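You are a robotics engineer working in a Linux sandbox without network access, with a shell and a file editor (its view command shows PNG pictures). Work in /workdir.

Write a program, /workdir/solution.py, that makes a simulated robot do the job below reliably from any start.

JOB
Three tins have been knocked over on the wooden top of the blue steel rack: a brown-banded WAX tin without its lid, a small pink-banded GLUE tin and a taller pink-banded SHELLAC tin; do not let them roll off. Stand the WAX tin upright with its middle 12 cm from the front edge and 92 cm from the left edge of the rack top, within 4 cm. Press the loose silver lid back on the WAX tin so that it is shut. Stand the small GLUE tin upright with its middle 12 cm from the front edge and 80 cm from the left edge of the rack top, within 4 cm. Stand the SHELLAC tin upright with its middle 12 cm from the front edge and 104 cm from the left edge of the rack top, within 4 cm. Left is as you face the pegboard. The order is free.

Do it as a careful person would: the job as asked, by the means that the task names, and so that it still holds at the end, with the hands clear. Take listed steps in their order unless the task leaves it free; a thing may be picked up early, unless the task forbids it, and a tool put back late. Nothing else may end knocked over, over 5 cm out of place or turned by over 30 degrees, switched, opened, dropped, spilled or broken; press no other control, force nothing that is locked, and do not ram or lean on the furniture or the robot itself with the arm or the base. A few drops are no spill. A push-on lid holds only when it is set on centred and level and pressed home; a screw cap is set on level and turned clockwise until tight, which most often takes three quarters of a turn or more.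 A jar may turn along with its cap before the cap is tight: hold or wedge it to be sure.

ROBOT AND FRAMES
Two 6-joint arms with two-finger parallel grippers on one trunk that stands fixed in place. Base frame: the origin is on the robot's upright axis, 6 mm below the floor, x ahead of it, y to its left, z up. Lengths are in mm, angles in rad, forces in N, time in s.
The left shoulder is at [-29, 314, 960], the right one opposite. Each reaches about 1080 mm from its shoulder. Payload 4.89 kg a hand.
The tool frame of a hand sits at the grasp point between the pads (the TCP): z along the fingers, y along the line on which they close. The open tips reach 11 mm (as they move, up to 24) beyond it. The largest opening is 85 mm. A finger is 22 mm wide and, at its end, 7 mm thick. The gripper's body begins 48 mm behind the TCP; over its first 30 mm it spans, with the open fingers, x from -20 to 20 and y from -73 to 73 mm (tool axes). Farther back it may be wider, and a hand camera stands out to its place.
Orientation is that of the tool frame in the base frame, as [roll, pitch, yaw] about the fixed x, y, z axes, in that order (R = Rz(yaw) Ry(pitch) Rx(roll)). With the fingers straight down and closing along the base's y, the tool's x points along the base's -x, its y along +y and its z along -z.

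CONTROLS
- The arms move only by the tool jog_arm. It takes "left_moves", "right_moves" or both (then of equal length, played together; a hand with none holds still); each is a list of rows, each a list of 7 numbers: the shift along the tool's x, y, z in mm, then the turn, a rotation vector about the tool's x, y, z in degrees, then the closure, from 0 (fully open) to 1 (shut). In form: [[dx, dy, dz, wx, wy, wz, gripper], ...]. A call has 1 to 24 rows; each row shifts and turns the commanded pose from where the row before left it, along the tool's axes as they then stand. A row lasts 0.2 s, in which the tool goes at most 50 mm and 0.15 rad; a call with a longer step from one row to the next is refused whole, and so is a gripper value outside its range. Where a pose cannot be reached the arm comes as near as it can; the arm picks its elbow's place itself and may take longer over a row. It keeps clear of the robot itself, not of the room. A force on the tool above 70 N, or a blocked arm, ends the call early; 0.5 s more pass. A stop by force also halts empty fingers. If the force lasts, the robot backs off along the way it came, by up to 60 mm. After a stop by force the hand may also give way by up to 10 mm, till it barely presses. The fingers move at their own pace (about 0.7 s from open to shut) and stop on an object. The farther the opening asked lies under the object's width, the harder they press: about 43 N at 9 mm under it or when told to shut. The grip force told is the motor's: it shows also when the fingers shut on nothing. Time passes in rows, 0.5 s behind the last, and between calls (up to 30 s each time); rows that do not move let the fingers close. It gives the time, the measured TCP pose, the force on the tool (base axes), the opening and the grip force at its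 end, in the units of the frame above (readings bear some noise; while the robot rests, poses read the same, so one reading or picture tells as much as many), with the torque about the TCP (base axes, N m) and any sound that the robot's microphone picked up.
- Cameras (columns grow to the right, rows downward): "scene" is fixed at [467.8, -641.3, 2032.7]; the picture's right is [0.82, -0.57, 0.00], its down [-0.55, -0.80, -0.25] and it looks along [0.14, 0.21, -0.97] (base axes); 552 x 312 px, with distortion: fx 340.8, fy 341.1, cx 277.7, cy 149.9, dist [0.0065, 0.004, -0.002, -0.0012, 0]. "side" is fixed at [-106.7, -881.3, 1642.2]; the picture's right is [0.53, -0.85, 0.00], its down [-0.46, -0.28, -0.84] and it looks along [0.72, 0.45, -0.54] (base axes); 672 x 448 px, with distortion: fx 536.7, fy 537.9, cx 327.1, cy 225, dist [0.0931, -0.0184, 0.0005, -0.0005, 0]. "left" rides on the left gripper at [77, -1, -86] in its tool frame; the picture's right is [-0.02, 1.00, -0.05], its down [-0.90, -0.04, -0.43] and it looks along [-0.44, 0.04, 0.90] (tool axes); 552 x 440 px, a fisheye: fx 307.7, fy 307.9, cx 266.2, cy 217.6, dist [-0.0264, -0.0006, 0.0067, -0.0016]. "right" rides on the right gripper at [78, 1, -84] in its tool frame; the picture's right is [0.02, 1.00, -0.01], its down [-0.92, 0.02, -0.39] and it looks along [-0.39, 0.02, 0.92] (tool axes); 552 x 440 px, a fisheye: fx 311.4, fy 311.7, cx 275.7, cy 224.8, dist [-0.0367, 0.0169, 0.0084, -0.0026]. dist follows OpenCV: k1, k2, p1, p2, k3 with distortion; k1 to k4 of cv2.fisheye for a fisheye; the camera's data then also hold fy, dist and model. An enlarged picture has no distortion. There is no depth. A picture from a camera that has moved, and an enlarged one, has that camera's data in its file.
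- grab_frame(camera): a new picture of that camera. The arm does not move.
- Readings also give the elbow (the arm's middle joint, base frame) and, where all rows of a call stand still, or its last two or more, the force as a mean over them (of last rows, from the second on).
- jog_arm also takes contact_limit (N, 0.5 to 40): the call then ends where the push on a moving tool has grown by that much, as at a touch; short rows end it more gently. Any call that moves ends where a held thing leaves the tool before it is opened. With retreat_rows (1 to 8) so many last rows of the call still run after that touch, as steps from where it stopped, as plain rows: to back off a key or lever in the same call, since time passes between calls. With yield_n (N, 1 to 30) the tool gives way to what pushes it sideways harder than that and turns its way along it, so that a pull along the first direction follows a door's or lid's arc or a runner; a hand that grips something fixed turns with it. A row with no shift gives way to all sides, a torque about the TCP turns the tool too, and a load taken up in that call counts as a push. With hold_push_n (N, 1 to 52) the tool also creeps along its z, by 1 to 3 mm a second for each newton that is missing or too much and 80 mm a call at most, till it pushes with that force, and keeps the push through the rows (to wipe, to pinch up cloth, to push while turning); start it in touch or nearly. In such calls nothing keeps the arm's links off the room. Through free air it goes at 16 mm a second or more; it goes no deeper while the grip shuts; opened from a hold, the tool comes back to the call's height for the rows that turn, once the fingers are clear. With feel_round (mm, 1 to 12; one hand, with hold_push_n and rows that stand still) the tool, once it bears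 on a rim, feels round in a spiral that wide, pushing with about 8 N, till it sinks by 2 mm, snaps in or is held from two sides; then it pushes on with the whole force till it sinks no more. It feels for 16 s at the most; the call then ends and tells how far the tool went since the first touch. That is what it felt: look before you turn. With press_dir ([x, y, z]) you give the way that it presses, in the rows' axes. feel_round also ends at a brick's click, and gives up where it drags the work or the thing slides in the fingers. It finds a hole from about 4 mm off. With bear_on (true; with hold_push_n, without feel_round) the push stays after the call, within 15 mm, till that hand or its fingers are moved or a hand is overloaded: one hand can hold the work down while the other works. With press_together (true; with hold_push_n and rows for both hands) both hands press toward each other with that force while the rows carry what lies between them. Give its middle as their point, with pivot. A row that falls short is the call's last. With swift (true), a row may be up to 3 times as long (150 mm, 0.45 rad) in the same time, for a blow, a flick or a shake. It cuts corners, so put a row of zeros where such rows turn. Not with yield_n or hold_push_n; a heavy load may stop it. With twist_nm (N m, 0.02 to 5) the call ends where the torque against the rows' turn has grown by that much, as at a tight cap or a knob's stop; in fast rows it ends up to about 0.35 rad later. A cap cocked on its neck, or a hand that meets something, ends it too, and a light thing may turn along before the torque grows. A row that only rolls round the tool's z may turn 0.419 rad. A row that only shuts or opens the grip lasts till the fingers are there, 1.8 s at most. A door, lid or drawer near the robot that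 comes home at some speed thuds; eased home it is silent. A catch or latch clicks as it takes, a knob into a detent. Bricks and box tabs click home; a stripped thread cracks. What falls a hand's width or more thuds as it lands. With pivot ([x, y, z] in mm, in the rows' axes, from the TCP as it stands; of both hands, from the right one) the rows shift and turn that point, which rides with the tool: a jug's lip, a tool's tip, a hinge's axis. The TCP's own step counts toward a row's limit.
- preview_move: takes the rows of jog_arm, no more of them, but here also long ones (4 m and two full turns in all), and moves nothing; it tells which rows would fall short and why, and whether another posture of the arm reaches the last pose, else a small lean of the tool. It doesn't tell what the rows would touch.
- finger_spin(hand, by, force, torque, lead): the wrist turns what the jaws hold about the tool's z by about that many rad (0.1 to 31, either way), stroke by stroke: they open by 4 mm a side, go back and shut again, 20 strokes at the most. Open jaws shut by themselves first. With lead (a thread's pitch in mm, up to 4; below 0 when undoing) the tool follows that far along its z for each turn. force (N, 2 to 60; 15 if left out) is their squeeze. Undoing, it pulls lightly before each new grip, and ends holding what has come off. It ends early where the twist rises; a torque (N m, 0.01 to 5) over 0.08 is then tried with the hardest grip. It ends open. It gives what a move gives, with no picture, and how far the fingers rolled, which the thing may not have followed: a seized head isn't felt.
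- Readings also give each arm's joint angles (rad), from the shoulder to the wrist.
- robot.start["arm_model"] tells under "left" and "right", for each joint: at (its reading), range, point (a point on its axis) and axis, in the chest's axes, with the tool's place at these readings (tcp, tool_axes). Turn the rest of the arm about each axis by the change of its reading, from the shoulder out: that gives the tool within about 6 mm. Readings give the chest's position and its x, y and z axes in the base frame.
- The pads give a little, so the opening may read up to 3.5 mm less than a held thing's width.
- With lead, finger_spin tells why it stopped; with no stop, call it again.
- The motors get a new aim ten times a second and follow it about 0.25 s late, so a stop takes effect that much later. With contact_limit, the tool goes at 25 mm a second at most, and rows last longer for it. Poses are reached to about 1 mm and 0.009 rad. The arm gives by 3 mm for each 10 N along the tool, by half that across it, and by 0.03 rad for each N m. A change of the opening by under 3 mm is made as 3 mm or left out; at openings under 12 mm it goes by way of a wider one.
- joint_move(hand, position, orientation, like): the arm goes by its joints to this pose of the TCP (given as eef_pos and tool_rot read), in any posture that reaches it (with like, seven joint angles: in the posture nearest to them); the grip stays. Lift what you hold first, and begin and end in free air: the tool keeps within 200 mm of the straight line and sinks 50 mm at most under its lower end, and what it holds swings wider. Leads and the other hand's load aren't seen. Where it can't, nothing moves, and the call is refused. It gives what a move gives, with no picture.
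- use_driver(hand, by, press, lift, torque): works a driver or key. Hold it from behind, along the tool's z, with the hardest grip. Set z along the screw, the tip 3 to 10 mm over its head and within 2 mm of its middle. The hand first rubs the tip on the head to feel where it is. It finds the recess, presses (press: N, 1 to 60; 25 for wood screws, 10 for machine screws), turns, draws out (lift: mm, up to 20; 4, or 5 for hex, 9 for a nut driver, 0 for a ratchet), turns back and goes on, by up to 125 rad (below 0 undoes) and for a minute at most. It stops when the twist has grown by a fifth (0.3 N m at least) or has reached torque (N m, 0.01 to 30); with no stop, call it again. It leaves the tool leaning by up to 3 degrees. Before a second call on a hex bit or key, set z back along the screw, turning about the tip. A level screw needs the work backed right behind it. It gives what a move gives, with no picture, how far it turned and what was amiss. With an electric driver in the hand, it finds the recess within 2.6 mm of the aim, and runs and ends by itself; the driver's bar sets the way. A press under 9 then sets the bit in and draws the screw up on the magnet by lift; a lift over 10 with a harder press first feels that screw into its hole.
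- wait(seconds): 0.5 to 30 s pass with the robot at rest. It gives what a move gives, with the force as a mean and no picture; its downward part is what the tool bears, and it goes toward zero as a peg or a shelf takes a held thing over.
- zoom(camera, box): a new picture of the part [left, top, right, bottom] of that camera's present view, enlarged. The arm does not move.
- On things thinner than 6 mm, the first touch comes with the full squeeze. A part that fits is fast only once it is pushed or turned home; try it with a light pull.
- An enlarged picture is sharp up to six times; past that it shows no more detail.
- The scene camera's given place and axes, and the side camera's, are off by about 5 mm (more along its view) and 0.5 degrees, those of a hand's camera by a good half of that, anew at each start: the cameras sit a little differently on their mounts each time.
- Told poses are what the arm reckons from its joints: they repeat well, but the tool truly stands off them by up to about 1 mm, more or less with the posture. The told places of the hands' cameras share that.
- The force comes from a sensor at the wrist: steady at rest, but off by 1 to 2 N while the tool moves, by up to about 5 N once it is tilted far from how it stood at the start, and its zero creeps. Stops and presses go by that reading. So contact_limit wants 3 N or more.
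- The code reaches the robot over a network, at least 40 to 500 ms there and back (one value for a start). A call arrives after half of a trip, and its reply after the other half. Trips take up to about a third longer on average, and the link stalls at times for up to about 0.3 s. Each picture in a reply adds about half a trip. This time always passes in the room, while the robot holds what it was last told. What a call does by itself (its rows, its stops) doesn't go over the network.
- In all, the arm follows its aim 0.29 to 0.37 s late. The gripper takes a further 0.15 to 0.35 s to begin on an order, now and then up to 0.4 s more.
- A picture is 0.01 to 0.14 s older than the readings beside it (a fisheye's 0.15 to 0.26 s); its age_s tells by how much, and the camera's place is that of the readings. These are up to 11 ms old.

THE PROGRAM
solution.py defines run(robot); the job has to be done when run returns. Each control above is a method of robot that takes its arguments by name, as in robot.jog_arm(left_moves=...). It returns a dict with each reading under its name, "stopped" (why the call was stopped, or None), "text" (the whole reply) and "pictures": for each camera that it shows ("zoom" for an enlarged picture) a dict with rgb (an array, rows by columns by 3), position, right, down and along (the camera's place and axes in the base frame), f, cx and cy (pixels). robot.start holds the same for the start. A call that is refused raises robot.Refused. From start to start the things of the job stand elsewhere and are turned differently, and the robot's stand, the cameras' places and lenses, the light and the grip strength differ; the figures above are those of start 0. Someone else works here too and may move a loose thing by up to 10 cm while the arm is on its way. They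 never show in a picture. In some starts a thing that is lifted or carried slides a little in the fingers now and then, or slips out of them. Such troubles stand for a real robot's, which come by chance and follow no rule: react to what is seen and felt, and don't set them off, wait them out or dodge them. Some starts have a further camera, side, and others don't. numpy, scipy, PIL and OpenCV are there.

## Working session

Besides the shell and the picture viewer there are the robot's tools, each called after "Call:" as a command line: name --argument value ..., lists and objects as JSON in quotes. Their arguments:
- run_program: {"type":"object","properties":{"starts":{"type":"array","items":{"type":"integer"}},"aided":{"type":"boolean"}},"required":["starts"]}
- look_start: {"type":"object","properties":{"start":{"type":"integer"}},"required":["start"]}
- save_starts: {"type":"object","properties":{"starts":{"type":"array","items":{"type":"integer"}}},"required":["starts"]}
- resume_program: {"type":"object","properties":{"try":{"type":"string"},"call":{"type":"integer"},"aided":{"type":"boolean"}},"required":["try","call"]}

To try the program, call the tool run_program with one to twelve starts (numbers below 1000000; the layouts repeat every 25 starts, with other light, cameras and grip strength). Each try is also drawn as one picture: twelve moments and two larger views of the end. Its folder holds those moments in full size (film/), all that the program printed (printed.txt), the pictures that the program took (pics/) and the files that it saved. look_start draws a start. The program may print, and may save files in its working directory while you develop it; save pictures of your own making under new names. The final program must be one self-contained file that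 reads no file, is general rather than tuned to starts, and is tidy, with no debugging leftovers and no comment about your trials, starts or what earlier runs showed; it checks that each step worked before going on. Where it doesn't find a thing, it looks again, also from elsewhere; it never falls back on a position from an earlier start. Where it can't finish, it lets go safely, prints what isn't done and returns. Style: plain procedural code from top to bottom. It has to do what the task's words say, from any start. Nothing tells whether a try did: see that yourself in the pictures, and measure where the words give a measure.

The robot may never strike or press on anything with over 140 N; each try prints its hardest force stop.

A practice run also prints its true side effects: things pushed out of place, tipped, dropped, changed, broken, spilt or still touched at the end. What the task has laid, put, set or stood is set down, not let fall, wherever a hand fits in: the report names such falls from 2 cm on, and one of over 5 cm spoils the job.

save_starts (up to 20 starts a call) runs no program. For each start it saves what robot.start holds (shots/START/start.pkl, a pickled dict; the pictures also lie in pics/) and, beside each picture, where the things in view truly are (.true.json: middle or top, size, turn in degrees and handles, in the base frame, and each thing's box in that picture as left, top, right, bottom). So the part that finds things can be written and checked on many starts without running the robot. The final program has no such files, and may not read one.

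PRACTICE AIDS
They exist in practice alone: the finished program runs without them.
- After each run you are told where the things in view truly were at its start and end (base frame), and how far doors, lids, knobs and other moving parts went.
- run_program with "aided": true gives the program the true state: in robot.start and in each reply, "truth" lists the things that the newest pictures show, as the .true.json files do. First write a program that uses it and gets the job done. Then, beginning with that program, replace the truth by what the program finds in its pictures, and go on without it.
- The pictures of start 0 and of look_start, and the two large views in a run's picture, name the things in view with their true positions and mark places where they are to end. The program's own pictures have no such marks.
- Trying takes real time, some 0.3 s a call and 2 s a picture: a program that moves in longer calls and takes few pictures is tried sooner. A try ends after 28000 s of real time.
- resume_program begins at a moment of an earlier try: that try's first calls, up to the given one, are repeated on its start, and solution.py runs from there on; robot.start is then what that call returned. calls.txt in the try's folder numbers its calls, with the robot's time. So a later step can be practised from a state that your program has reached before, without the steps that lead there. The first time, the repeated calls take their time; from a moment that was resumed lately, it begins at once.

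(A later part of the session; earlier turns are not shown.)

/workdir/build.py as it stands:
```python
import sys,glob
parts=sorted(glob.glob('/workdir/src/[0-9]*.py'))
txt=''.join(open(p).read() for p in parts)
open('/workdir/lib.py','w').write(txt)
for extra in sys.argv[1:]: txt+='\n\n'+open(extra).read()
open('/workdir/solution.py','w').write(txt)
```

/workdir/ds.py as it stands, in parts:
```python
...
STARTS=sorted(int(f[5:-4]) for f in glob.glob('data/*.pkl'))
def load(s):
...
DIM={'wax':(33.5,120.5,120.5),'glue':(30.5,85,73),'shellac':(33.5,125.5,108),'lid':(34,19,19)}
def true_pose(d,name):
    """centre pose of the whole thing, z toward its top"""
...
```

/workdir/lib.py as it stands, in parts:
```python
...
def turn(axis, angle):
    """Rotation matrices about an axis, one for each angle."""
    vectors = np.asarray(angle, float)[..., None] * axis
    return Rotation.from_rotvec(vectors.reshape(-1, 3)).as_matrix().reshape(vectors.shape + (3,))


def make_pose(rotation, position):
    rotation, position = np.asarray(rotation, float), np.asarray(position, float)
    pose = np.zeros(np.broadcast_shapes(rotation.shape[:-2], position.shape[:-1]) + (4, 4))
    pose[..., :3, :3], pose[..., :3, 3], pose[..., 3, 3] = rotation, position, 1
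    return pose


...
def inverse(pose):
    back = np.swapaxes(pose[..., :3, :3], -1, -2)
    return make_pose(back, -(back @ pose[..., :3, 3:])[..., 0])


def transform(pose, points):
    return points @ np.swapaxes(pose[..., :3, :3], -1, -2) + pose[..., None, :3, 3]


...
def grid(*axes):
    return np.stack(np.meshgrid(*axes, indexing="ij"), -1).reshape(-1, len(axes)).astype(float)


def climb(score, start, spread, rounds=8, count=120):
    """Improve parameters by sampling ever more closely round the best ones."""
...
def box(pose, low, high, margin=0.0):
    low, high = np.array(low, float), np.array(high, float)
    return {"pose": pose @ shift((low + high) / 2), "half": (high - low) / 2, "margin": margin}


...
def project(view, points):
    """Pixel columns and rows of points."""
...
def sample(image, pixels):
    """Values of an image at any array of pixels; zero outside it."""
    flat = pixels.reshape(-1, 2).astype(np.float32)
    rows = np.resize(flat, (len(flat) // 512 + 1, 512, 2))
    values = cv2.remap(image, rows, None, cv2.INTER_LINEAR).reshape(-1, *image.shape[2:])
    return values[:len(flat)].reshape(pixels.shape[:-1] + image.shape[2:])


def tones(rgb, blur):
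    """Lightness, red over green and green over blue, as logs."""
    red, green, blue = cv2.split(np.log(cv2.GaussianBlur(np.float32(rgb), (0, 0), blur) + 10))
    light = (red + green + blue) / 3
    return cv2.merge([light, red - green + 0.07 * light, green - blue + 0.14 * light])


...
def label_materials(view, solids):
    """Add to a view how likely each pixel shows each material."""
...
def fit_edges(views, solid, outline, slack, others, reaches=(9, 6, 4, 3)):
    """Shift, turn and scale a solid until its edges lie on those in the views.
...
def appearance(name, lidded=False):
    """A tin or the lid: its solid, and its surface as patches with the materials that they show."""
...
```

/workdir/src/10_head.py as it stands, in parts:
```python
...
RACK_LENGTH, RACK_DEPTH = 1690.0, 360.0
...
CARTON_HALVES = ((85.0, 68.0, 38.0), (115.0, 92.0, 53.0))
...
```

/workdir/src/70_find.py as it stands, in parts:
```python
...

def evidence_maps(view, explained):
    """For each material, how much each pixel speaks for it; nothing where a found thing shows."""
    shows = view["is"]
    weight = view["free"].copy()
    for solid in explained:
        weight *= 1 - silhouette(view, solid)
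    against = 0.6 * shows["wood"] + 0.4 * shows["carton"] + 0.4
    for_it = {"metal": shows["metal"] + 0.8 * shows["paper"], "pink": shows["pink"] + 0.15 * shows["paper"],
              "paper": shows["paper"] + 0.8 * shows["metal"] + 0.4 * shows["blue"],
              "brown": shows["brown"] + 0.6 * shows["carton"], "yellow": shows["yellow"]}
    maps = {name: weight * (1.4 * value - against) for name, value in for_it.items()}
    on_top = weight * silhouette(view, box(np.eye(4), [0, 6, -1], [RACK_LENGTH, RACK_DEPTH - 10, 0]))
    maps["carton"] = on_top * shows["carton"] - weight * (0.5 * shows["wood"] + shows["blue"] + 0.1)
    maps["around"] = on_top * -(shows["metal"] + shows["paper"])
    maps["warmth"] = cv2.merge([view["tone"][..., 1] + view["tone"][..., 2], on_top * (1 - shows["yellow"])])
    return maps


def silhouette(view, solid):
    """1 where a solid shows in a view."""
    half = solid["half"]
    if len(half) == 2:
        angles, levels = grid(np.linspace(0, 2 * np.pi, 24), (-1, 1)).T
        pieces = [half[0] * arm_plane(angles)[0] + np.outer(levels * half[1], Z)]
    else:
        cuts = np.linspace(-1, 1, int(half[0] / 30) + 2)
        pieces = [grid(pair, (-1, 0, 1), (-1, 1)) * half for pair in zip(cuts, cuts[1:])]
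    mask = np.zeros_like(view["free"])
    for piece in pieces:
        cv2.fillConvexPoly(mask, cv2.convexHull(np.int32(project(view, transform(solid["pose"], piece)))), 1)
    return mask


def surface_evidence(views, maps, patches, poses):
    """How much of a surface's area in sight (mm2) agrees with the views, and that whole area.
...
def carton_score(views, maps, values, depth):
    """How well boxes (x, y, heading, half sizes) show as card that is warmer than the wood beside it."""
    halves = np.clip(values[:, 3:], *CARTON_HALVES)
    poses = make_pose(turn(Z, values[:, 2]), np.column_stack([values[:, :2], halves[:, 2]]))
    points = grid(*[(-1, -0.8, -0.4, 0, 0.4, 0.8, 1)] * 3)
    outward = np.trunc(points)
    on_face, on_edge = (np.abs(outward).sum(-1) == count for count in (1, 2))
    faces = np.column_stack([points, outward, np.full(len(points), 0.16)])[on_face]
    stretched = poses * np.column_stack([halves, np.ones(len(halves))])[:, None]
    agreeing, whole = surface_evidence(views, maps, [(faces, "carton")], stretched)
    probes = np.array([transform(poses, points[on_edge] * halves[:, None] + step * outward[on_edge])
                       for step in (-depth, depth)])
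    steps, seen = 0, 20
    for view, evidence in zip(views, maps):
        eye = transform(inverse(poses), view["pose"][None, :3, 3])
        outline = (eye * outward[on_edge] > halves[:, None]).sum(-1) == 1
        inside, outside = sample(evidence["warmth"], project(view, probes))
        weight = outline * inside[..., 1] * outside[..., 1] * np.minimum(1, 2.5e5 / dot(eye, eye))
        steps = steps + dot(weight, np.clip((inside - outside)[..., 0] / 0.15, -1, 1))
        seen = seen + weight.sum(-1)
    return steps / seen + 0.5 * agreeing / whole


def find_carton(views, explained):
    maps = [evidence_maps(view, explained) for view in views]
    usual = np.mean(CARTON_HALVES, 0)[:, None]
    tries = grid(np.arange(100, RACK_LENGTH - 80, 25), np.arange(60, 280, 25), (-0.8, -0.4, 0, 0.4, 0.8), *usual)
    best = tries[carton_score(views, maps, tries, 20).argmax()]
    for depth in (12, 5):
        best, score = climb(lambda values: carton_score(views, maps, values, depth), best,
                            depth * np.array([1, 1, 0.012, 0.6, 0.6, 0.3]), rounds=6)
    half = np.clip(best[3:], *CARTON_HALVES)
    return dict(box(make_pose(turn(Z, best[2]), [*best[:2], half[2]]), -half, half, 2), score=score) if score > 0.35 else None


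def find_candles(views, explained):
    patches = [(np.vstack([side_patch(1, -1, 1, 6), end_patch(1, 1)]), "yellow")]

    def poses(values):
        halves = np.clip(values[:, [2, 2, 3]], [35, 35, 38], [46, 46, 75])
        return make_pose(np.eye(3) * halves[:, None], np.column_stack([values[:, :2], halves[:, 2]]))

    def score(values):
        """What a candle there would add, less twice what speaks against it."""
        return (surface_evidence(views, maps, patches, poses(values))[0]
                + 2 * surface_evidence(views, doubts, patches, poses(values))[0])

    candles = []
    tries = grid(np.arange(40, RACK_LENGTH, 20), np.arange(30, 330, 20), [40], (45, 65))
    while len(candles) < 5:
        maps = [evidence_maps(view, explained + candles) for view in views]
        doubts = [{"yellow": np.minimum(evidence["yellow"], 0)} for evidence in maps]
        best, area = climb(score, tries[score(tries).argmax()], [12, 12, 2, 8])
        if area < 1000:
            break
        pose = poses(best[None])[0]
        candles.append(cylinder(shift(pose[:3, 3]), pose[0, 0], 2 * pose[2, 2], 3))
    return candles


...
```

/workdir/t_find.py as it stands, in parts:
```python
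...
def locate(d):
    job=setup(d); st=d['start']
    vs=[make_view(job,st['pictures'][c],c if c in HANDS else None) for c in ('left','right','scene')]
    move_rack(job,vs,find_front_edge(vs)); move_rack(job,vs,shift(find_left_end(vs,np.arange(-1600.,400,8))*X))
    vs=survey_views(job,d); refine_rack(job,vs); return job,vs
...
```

```bash
cd /workdir && cat > mkcache.py <<'E'
from t_find import *
for s in STARTS:
    d=load(s); job,vs=locate(d)
    pickle.dump((job['rack'],[{k:x for k,x in v.items() if k!='tone'} for v in vs]),open(f'/tmp/views{s}.pkl','wb'))
E
python mkcache.py; cat >> ds.py <<'E'
def cached(s,label=True):
    d=load(s); rack,vs=pickle.load(open(f'/tmp/views{s}.pkl','rb'))
    for v in vs:
        v['tone']=tones(v['rgb'],.9)
        if label: label_materials(v,[])
    M=inverse(rack)@d['rack']; t=d['T']['wicks box']; h=np.array(t['size'])/2
    th={n:dict(appearance(n)[0],pose=M@true_pose(d,n)) for n in DIM}
    th['carton']=box(M@make_pose(turn(Z,np.radians(t['ryaw'])),t['c']),-h,h,2)
    return d,vs,th
E
cat > /tmp/v.py <<'E'
import sys; sys.path.insert(0,'/workdir')
from ds import *
ims=[]
for s in STARTS:
    d,vs,th=cached(s,False); c=th['carton']; v=vs[1]
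    xs=np.linspace(-1.3,1.3,260)
    f=np.stack(np.broadcast_arrays(xs[None],-1,np.linspace(1,-1.5,100)[:,None]),-1)*c['half']
    t=np.stack(np.broadcast_arrays(xs[None],np.linspace(1.3,-1,115)[:,None],1),-1)*c['half']
    im=np.ascontiguousarray(sample(v['rgb'],project(v,transform(c['pose'],np.vstack([t,f]))))[:,:,::-1]); cv2.putText(im,str(s),(3,15),0,.5,(255,0,0)); ims.append(im)
    print(s,2*c['half'],end='')
cv2.imwrite('/tmp/a.png',np.vstack([np.hstack(ims[i:i+5]) for i in range(0,25,5)]))
E
python /tmp/v.py
```

```text
0 [201. 173.  88.]1 [188. 156.  89.]2 [202. 151.  84.]3 [208. 156.  92.]4 [185. 163.  85.]5 [213. 159.  92.]6 [212. 171.  94.]7 [211. 173.  86.]8 [188. 161.  85.]9 [208. 163.  85.]10 [212. 149.  87.]11 [205. 154.  88.]12 [213. 157.  86.]13 [186. 162.  85.]14 [185. 162.  95.]15 [194. 151.  92.]16 [203. 163.  85.]17 [210. 155.  97.]18 [199. 149.  84.]19 [186. 161.  93.]21 [198. 150.  89.]22 [207. 156.  97.]23 [210. 167.  93.]24 [212. 159.  84.]45 [210. 158.  90.]
```

View /tmp/a.png

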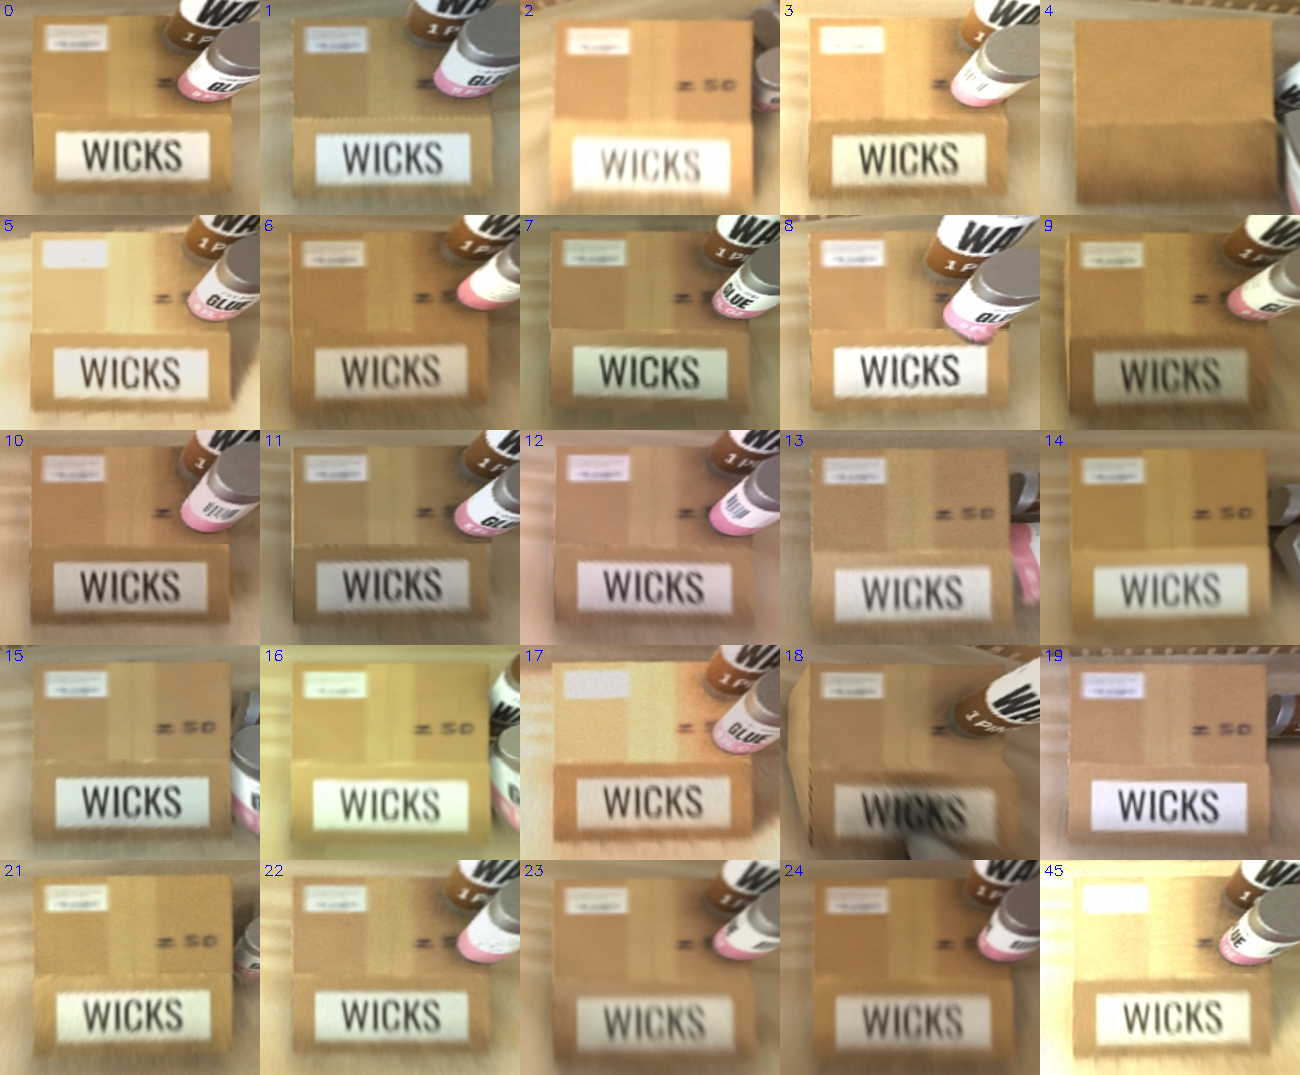

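```bash
cd /workdir && python - <<'E'
p='src/70_find.py'; s=open(p).read()
a=s.index('def evidence_maps'); b=s.index('def silhouette')
s=s[:a]+'''def unexplained(view, solids):
    """1 where none of the solids shows; and the same, but only against the rack top."""
    weight = view["free"].copy()
    for solid in solids:
        weight *= 1 - silhouette(view, solid)
    return weight, weight * silhouette(view, box(np.eye(4), [0, 6, -1], [RACK_LENGTH, RACK_DEPTH - 15, 0]))


def evidence_maps(view, explained):
    """For each material, how much each pixel speaks for it; nothing where a found thing shows."""
    shows, (weight, on_top) = view["is"], unexplained(view, explained)
    against = 0.6 * shows["wood"] + 0.4 * shows["carton"] + 0.4
    for_it = {"metal": shows["metal"] + 0.8 * shows["paper"], "pink": shows["pink"] + 0.15 * shows["paper"],
              "paper": shows["paper"] + 0.8 * shows["metal"] + 0.4 * shows["blue"],
              "brown": shows["brown"] + 0.6 * shows["carton"], "yellow": shows["yellow"]}
    maps = {name: weight * (1.4 * value - against) for name, value in for_it.items()}
    return dict(maps, around=on_top * -(shows["metal"] + shows["paper"]))


def carton_maps(view, explained):
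    """How much each pixel looks like card, and how warm its colour is, with labels painted over."""
    def painted_over(image, outside):
        image = np.where(on_top > 0.5, cv2.blur(image, (3, 3)), np.float32(outside))
        return cv2.morphologyEx(image, cv2.MORPH_CLOSE, cv2.getStructuringElement(cv2.MORPH_ELLIPSE, (33, 33)))

    weight, on_top = unexplained(view, explained)
    on_top *= 1 - cv2.dilate(view["is"]["yellow"], np.ones((7, 7)))
    card = painted_over(view["is"]["carton"], 0)
    warmth = painted_over(view["tone"][..., 1] + view["tone"][..., 2], -1)
    return {"carton": on_top * (1.5 * card - 0.4) - 0.1 * weight, "warmth": cv2.merge([warmth, on_top])}


'''+s[b:]
a=s.index('def find_carton'); b=s.index('def find_candles')
s=s[:a]+'''def find_carton(views, explained):
    maps = [carton_maps(view, explained) for view in views]

    def refined(values, depth):
        return climb(lambda tries: carton_score(views, maps, tries, depth), values,
                     depth * np.array([1, 1, 0.012, 0.5, 0.5, 0.25]), rounds=6)

    usual = np.mean(CARTON_HALVES, 0)[:, None]
    seeds = []
    for heading in np.radians(np.arange(-90, 90, 20)):
        tries = grid(np.arange(100, RACK_LENGTH - 80, 30), np.arange(60, 280, 30), [heading], *usual)
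        scores = carton_score(views, maps, tries, 24)
        seeds.append((scores.max(), tries[scores.argmax()]))
    seeds = [refined(seed, 12) for _, seed in sorted(seeds, key=lambda seed: -seed[0])[:3]]
    best, score = refined(max(seeds, key=lambda seed: seed[1])[0], 5)
    half = np.clip(best[3:], *CARTON_HALVES)
    return dict(box(make_pose(turn(Z, best[2]), [*best[:2], half[2]]), -half, half, 2), score=score) if score > 0.15 else None


'''+s[b:]
s=s.replace("points = grid(*[(-1, -0.8, -0.4, 0, 0.4, 0.8, 1)] * 3)","points = grid(*[(-1, -0.75, -0.25, 0.25, 0.75, 1)] * 3)").replace("np.full(len(points), 0.16)","np.full(len(points), 0.25)")
open(p,'w').write(s)
E
cat > t_box.py <<'E'
from ds import *
import sys,time
from multiprocessing import Pool
cv2.setNumThreads(1)
def one(s):
    d,vs,th=cached(s); t=th['carton']; o=f'{s:2d} '; ya=lambda P:np.arctan2(P[1,0],P[0,0])
    def e(c): return f"{np.int32((c['pose']-t['pose'])[:2,3])} {np.int32(2*(c['half']-t['half']))} {np.degrees(ya(c['pose'])-ya(t['pose'])):.0f}° | "
    for ex in ([],[th[n] for n in DIM]):
        t0=time.time(); c=find_carton(vs,ex); dt=time.time()-t0
        tr=carton_score(vs,[carton_maps(v,ex) for v in vs],np.array([[*t['pose'][:2,3],ya(t['pose']),*t['half']]]),5)[0]
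        o+=f"{c['score']:.2f}/{tr:.2f} "+e(c) if c else f'NONE/{tr:.2f} '
    if c: c=fit_edges(vs,c,box_outline,[8,8,0,0,0,.1,.05,.05,.08],ex,(9,6,4)); o+=e(c)+f"{c['match']:.2f}"
    return o+f' {dt:.1f}s'
if __name__=='__main__': print('\n'.join(Pool(2).map(one,[int(a) for a in sys.argv[1:]] or STARTS)))
E
python build.py; export OMP_NUM_THREADS=1 OPENBLAS_NUM_THREADS=1; python t_box.py
```

```text
 0 0.92/0.87 [0 0] [ 0 -9  6] 0° | 1.03/0.99 [0 0] [ -1 -11   6] 0° | [ 1 -1] [-2 -2  2] 0° | 0.88 0.5s
 1 0.85/0.83 [ 1 -2] [ 0 -8  5] -0° | 0.94/0.93 [1 0] [-1 -3 -4] 1° | [ 1 -1] [-1 -2  1] -0° | 0.95 0.5s
 2 1.03/0.98 [0 1] [ 0 -1 -7] -0° | 1.04/0.98 [0 0] [ 0 -3 -6] -0° | [ 0 -1] [ 2 -1 -5] -1° | 0.79 0.6s
 3 0.88/0.84 [-1 -2] [  1 -12   2] -0° | 0.98/0.95 [-2  1] [-1 -4  1] 0° | [-1 -1] [-1 -1 -1] 0° | 0.86 0.6s
 4 1.05/1.03 [0 4] [-4  2 -4] -0° | 1.11/1.11 [0 0] [-15  -5  -2] -2° | [-3  0] [-11   1  -2] 1° | 0.77 0.5s
 5 0.85/0.81 [0 0] [ 2  0 -9] -1° | 0.93/0.86 [0 0] [ 1  0 -7] -0° | [1 0] [ 0  0 -6] -0° | 0.85 0.6s
 6 0.90/0.85 [-32   0] [-42 -26  -1] -90° | 0.99/0.95 [0 0] [ 0 -5 -3] 1° | [ 1 -3] [-2 -2 -1] 0° | 0.75 0.5s
 7 0.77/0.68 [-39   5] [-41 -37   2] -89° | 0.86/0.81 [-38   6] [-41 -37   3] 91° | [-39   2] [-42 -41   1] 90° | 0.67 0.5s
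 8 0.68/0.67 [-1 -1] [-2 -4  8] 1° | 0.80/0.75 [-1  2] [ 0 -3  1] 1° | [ 0 -1] [ 0 -2  2] 0° | 0.86 0.5s
 9 0.76/0.69 [-28  -2] [-38 -11  -4] -87° | 0.82/0.76 [-27  -2] [-38 -10  -3] -87° | [-25  -8] [-46  -7   2] -90° | 0.78 0.6s
10 0.72/0.65 [1 1] [  4 -13  -2] -0° | 0.80/0.74 [0 3] [  2 -11  -3] 0° | [0 0] [-1 -2  0] -0° | 0.84 0.5s
11 0.62/0.54 [-13   6] [-35 -18   3] 3° | 0.74/0.66 [-12   6] [-35 -18   2] 3° | [-8  5] [-21 -11   0] 1° | 0.60 0.5s
12 0.63/0.54 [4 4] [ -1 -17   1] -3° | 0.73/0.67 [-1 10] [-10 -21  -2] 2° | [ 2 10] [ -3 -24   0] -1° | 0.60 0.5s
13 0.96/0.90 [1 1] [-4 -7  7] -0° | 0.98/0.92 [-1 17] [ -6 -26   0] 0° | [ 1 13] [ -1 -30   2] 0° | 0.65 0.6s
14 1.06/1.00 [-4  1] [-4 -5  2] 1° | 1.07/1.01 [-4  0] [-5 -6  1] 1° | [-1 -1] [-1 -2  0] 0° | 0.94 0.5s
15 0.90/0.87 [0 3] [-1 -3 -1] 1° | 0.91/0.91 [ 0 12] [ -2 -15  -1] 1° | [2 7] [  0 -14   0] 1° | 0.59 0.5s
16 0.70/0.64 [-13  18] [-33 -27   0] -1° | 0.76/0.70 [ 1 18] [ -2 -27  -2] 1° | [ 1 15] [ -1 -35   1] -0° | 0.59 0.5s
17 0.67/0.67 [-3  0] [-12   6  -2] -2° | 0.79/0.75 [4 1] [ 2  0 -6] 0° | [2 0] [-1  0 -1] 0° | 0.93 0.5s
18 0.76/0.74 [0 0] [ 0 -4 -2] -1° | 0.81/0.77 [ 0 -1] [-2 -5 -1] -1° | [ 0 -1] [0 0 0] -1° | 0.88 0.5s
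19 0.85/0.81 [0 6] [  4 -15  -5] -1° | 0.87/0.83 [0 7] [  3 -14  -6] -1° | [0 4] [ 0 -9  0] -1° | 0.71 0.5s
21 1.02/0.95 [2 3] [-4 -3 -3] 1° | 1.04/0.98 [2 0] [-6 -6 -1] 1° | [ 3 -1] [-1 -2  1] 0° | 0.78 0.5s
22 0.50/0.46 [1 4] [ 0 -8 -6] -2° | 0.61/0.56 [0 2] [ -1 -11  -2] -1° | [1 2] [-2 -7  0] 0° | 0.63 0.5s
23 0.46/0.44 [-35  37] [ 19 -20   3] -89° | 0.59/0.57 [-2  5] [-10 -18   1] 0° | [-1  3] [ -5 -14   0] 0° | 0.56 0.5s
24 0.87/0.85 [ 0 -3] [-7 -2  5] -1° | 0.98/0.96 [ 0 -5] [-4 -7  3] -1° | [ 2 -4] [-3 -2  4] 0° | 0.88 0.5s
45 0.44/0.40 [-3 -3] [-6  8 -1] -3° | 0.53/0.49 [ 0 -2] [-5  6  3] -1° | [0 0] [-5  1  0] 0° | 0.90 0.5s
```

```bash
cd /workdir && python - <<'E'
p='src/70_find.py'; s=open(p).read()
s=s.replace('''    return {"carton": on_top * (1.5 * card - 0.4) - 0.1 * weight, "warmth": cv2.merge([warmth, on_top])}''','''    label = view["is"]["paper"] + view["is"]["metal"]
    return {"top": on_top * (1.5 * card - 0.4) - 0.1 * weight, "warmth": cv2.merge([warmth, on_top]),
            "side": on_top * (1.5 * np.maximum(card, label) - 0.4) - 0.1 * weight}''')
s=s.replace('''    agreeing, whole = surface_evidence(views, maps, [(faces, "carton")], stretched)''','''    patches = [(faces[faces[:, 5] > 0], "top"), (faces[faces[:, 5] == 0], "side")]
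    area = surface_evidence(views, maps, patches, stretched)[0]''')
s=s.replace("0.5 * agreeing / whole","area / 50000")
open(p,'w').write(s)
E
python build.py; export OMP_NUM_THREADS=1 OPENBLAS_NUM_THREADS=1; python t_box.py
```

```text
 0 1.07/1.01 [0 3] [ 0 -2  6] 0° | 1.21/1.15 [0 3] [-1 -3  6] 0° | [ 1 -1] [-2 -2  2] 0° | 0.88 0.5s
 1 0.93/0.90 [1 0] [ 0 -4  3] -0° | 1.04/1.02 [0 1] [ 0 -2  3] 0° | [ 1 -1] [-1 -2  2] -0° | 0.95 0.5s
 2 1.19/1.16 [0 1] [ 0  0 -7] -0° | 1.17/1.13 [0 1] [ 0  1 -7] -1° | [ 0 -1] [ 2 -1 -5] -1° | 0.79 0.5s
 3 0.99/0.97 [-3  1] [ 1 -3  0] -0° | 1.11/1.09 [-2  2] [1 0 0] 1° | [-1 -1] [-1  0 -1] 0° | 0.88 0.5s
 4 1.23/1.17 [3 6] [ 4  5 -6] 3° | 1.26/1.23 [0 2] [-5  1  3] 2° | [3 0] [0 0 0] 1° | 0.88 0.5s
 5 0.97/0.92 [0 1] [ 2  3 -9] -1° | 1.04/0.97 [0 1] [ 2  2 -9] -0° | [1 0] [ 0  0 -7] -0° | 0.83 0.5s
 6 1.15/1.10 [-1  1] [-5 -1 -4] 2° | 1.23/1.19 [1 0] [ 1 -4  2] 2° | [ 2 -1] [-3 -6  0] -0° | 0.68 0.5s
 7 0.92/0.86 [-1  0] [ 0 -7  1] -1° | 1.08/1.00 [-2  0] [-1 -5  1] -0° | [ 0 -2] [-1 -2  1] -0° | 0.86 0.5s
 8 0.76/0.74 [-2  0] [-2 -3  7] 0° | 0.91/0.84 [-1  1] [ 0 -2  3] 1° | [ 0 -1] [ 0 -2  2] 0° | 0.86 0.5s
 9 0.88/0.88 [-19  -4] [-38  -5   2] 0° | 1.01/0.96 [0 1] [-2  0  6] 2° | [-1 -1] [-2 -1  1] 0° | 0.85 0.5s
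10 0.84/0.77 [1 2] [ 1 -8  0] 0° | 0.97/0.88 [1 5] [ 1 -3 -1] 1° | [0 0] [-1 -2  0] -0° | 0.86 0.5s
11 0.78/0.70 [0 3] [-7  2  3] 1° | 0.87/0.82 [0 0] [-8 -3  7] 2° | [0 1] [-6  0 -2] 0° | 0.79 0.5s
12 0.79/0.70 [4 0] [-3 -4  2] 1° | 0.93/0.83 [4 0] [-3 -4  2] 1° | [ 3 -1] [-3 -1  0] -1° | 0.86 0.5s
13 1.13/1.07 [2 3] [ 1 -3  4] 0° | 1.12/1.07 [0 3] [-5 -2  3] 0° | [ 0 -1] [ 0 -1  2] 0° | 0.89 0.5s
14 1.24/1.18 [-2  2] [ 0 -3  4] 1° | 1.25/1.19 [-3  2] [-2 -2  1] 1° | [-1 -1] [-1 -2  0] 0° | 0.95 0.5s
15 1.08/1.03 [-1  4] [-2  0  0] 0° | 1.09/1.03 [-1  3] [-2 -3  0] 1° | [1 0] [ 0  0 -1] 0° | 0.84 0.5s
16 0.95/0.86 [4 5] [ 6 -1 -1] 0° | 0.94/0.89 [2 4] [ 2 -3  0] -1° | [ 0 -1] [-1 -2  2] -1° | 0.88 0.5s
17 0.74/0.74 [-3  4] [-13  16  -2] -2° | 0.89/0.83 [4 0] [0 0 5] 2° | [2 0] [-1  0 -1] 0° | 0.94 0.5s
18 0.89/0.86 [0 0] [-2  0 -1] -2° | 0.93/0.89 [ 0 -1] [-2 -1  0] -2° | [ 0 -2] [0 0 0] -1° | 0.90 0.5s
19 1.03/0.98 [0 1] [ 2 -4 -4] -0° | 1.04/0.99 [0 2] [ 1 -4 -5] -0° | [0 0] [0 0 0] -1° | 0.89 0.6s
21 1.16/1.10 [3 3] [-5 -1  0] 1° | 1.15/1.09 [2 3] [-6  0 -3] 0° | [ 3 -1] [-1 -2  1] 0° | 0.78 0.5s
22 0.67/0.63 [0 1] [-6 -3 -4] 1° | 0.78/0.73 [1 1] [-2 -6  0] 2° | [1 1] [-2 -9  0] 1° | 0.62 0.5s
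23 0.69/0.62 [-7 -1] [-20   0  -1] 1° | 0.82/0.75 [0 0] [-4 -1  2] 3° | [ 0 -2] [-5  0 -1] 1° | 0.75 0.5s
24 1.04/1.02 [ 0 -2] [-8  0  6] -2° | 1.15/1.13 [ 0 -1] [-5  0  4] -1° | [ 2 -4] [-3 -2  4] 0° | 0.88 0.6s
45 0.48/0.45 [-6 -1] [-20  15   4] -3° | 0.62/0.56 [ 0 -1] [-6  2  7] 1° | [0 0] [-5  0  0] 1° | 0.90 0.5s
```

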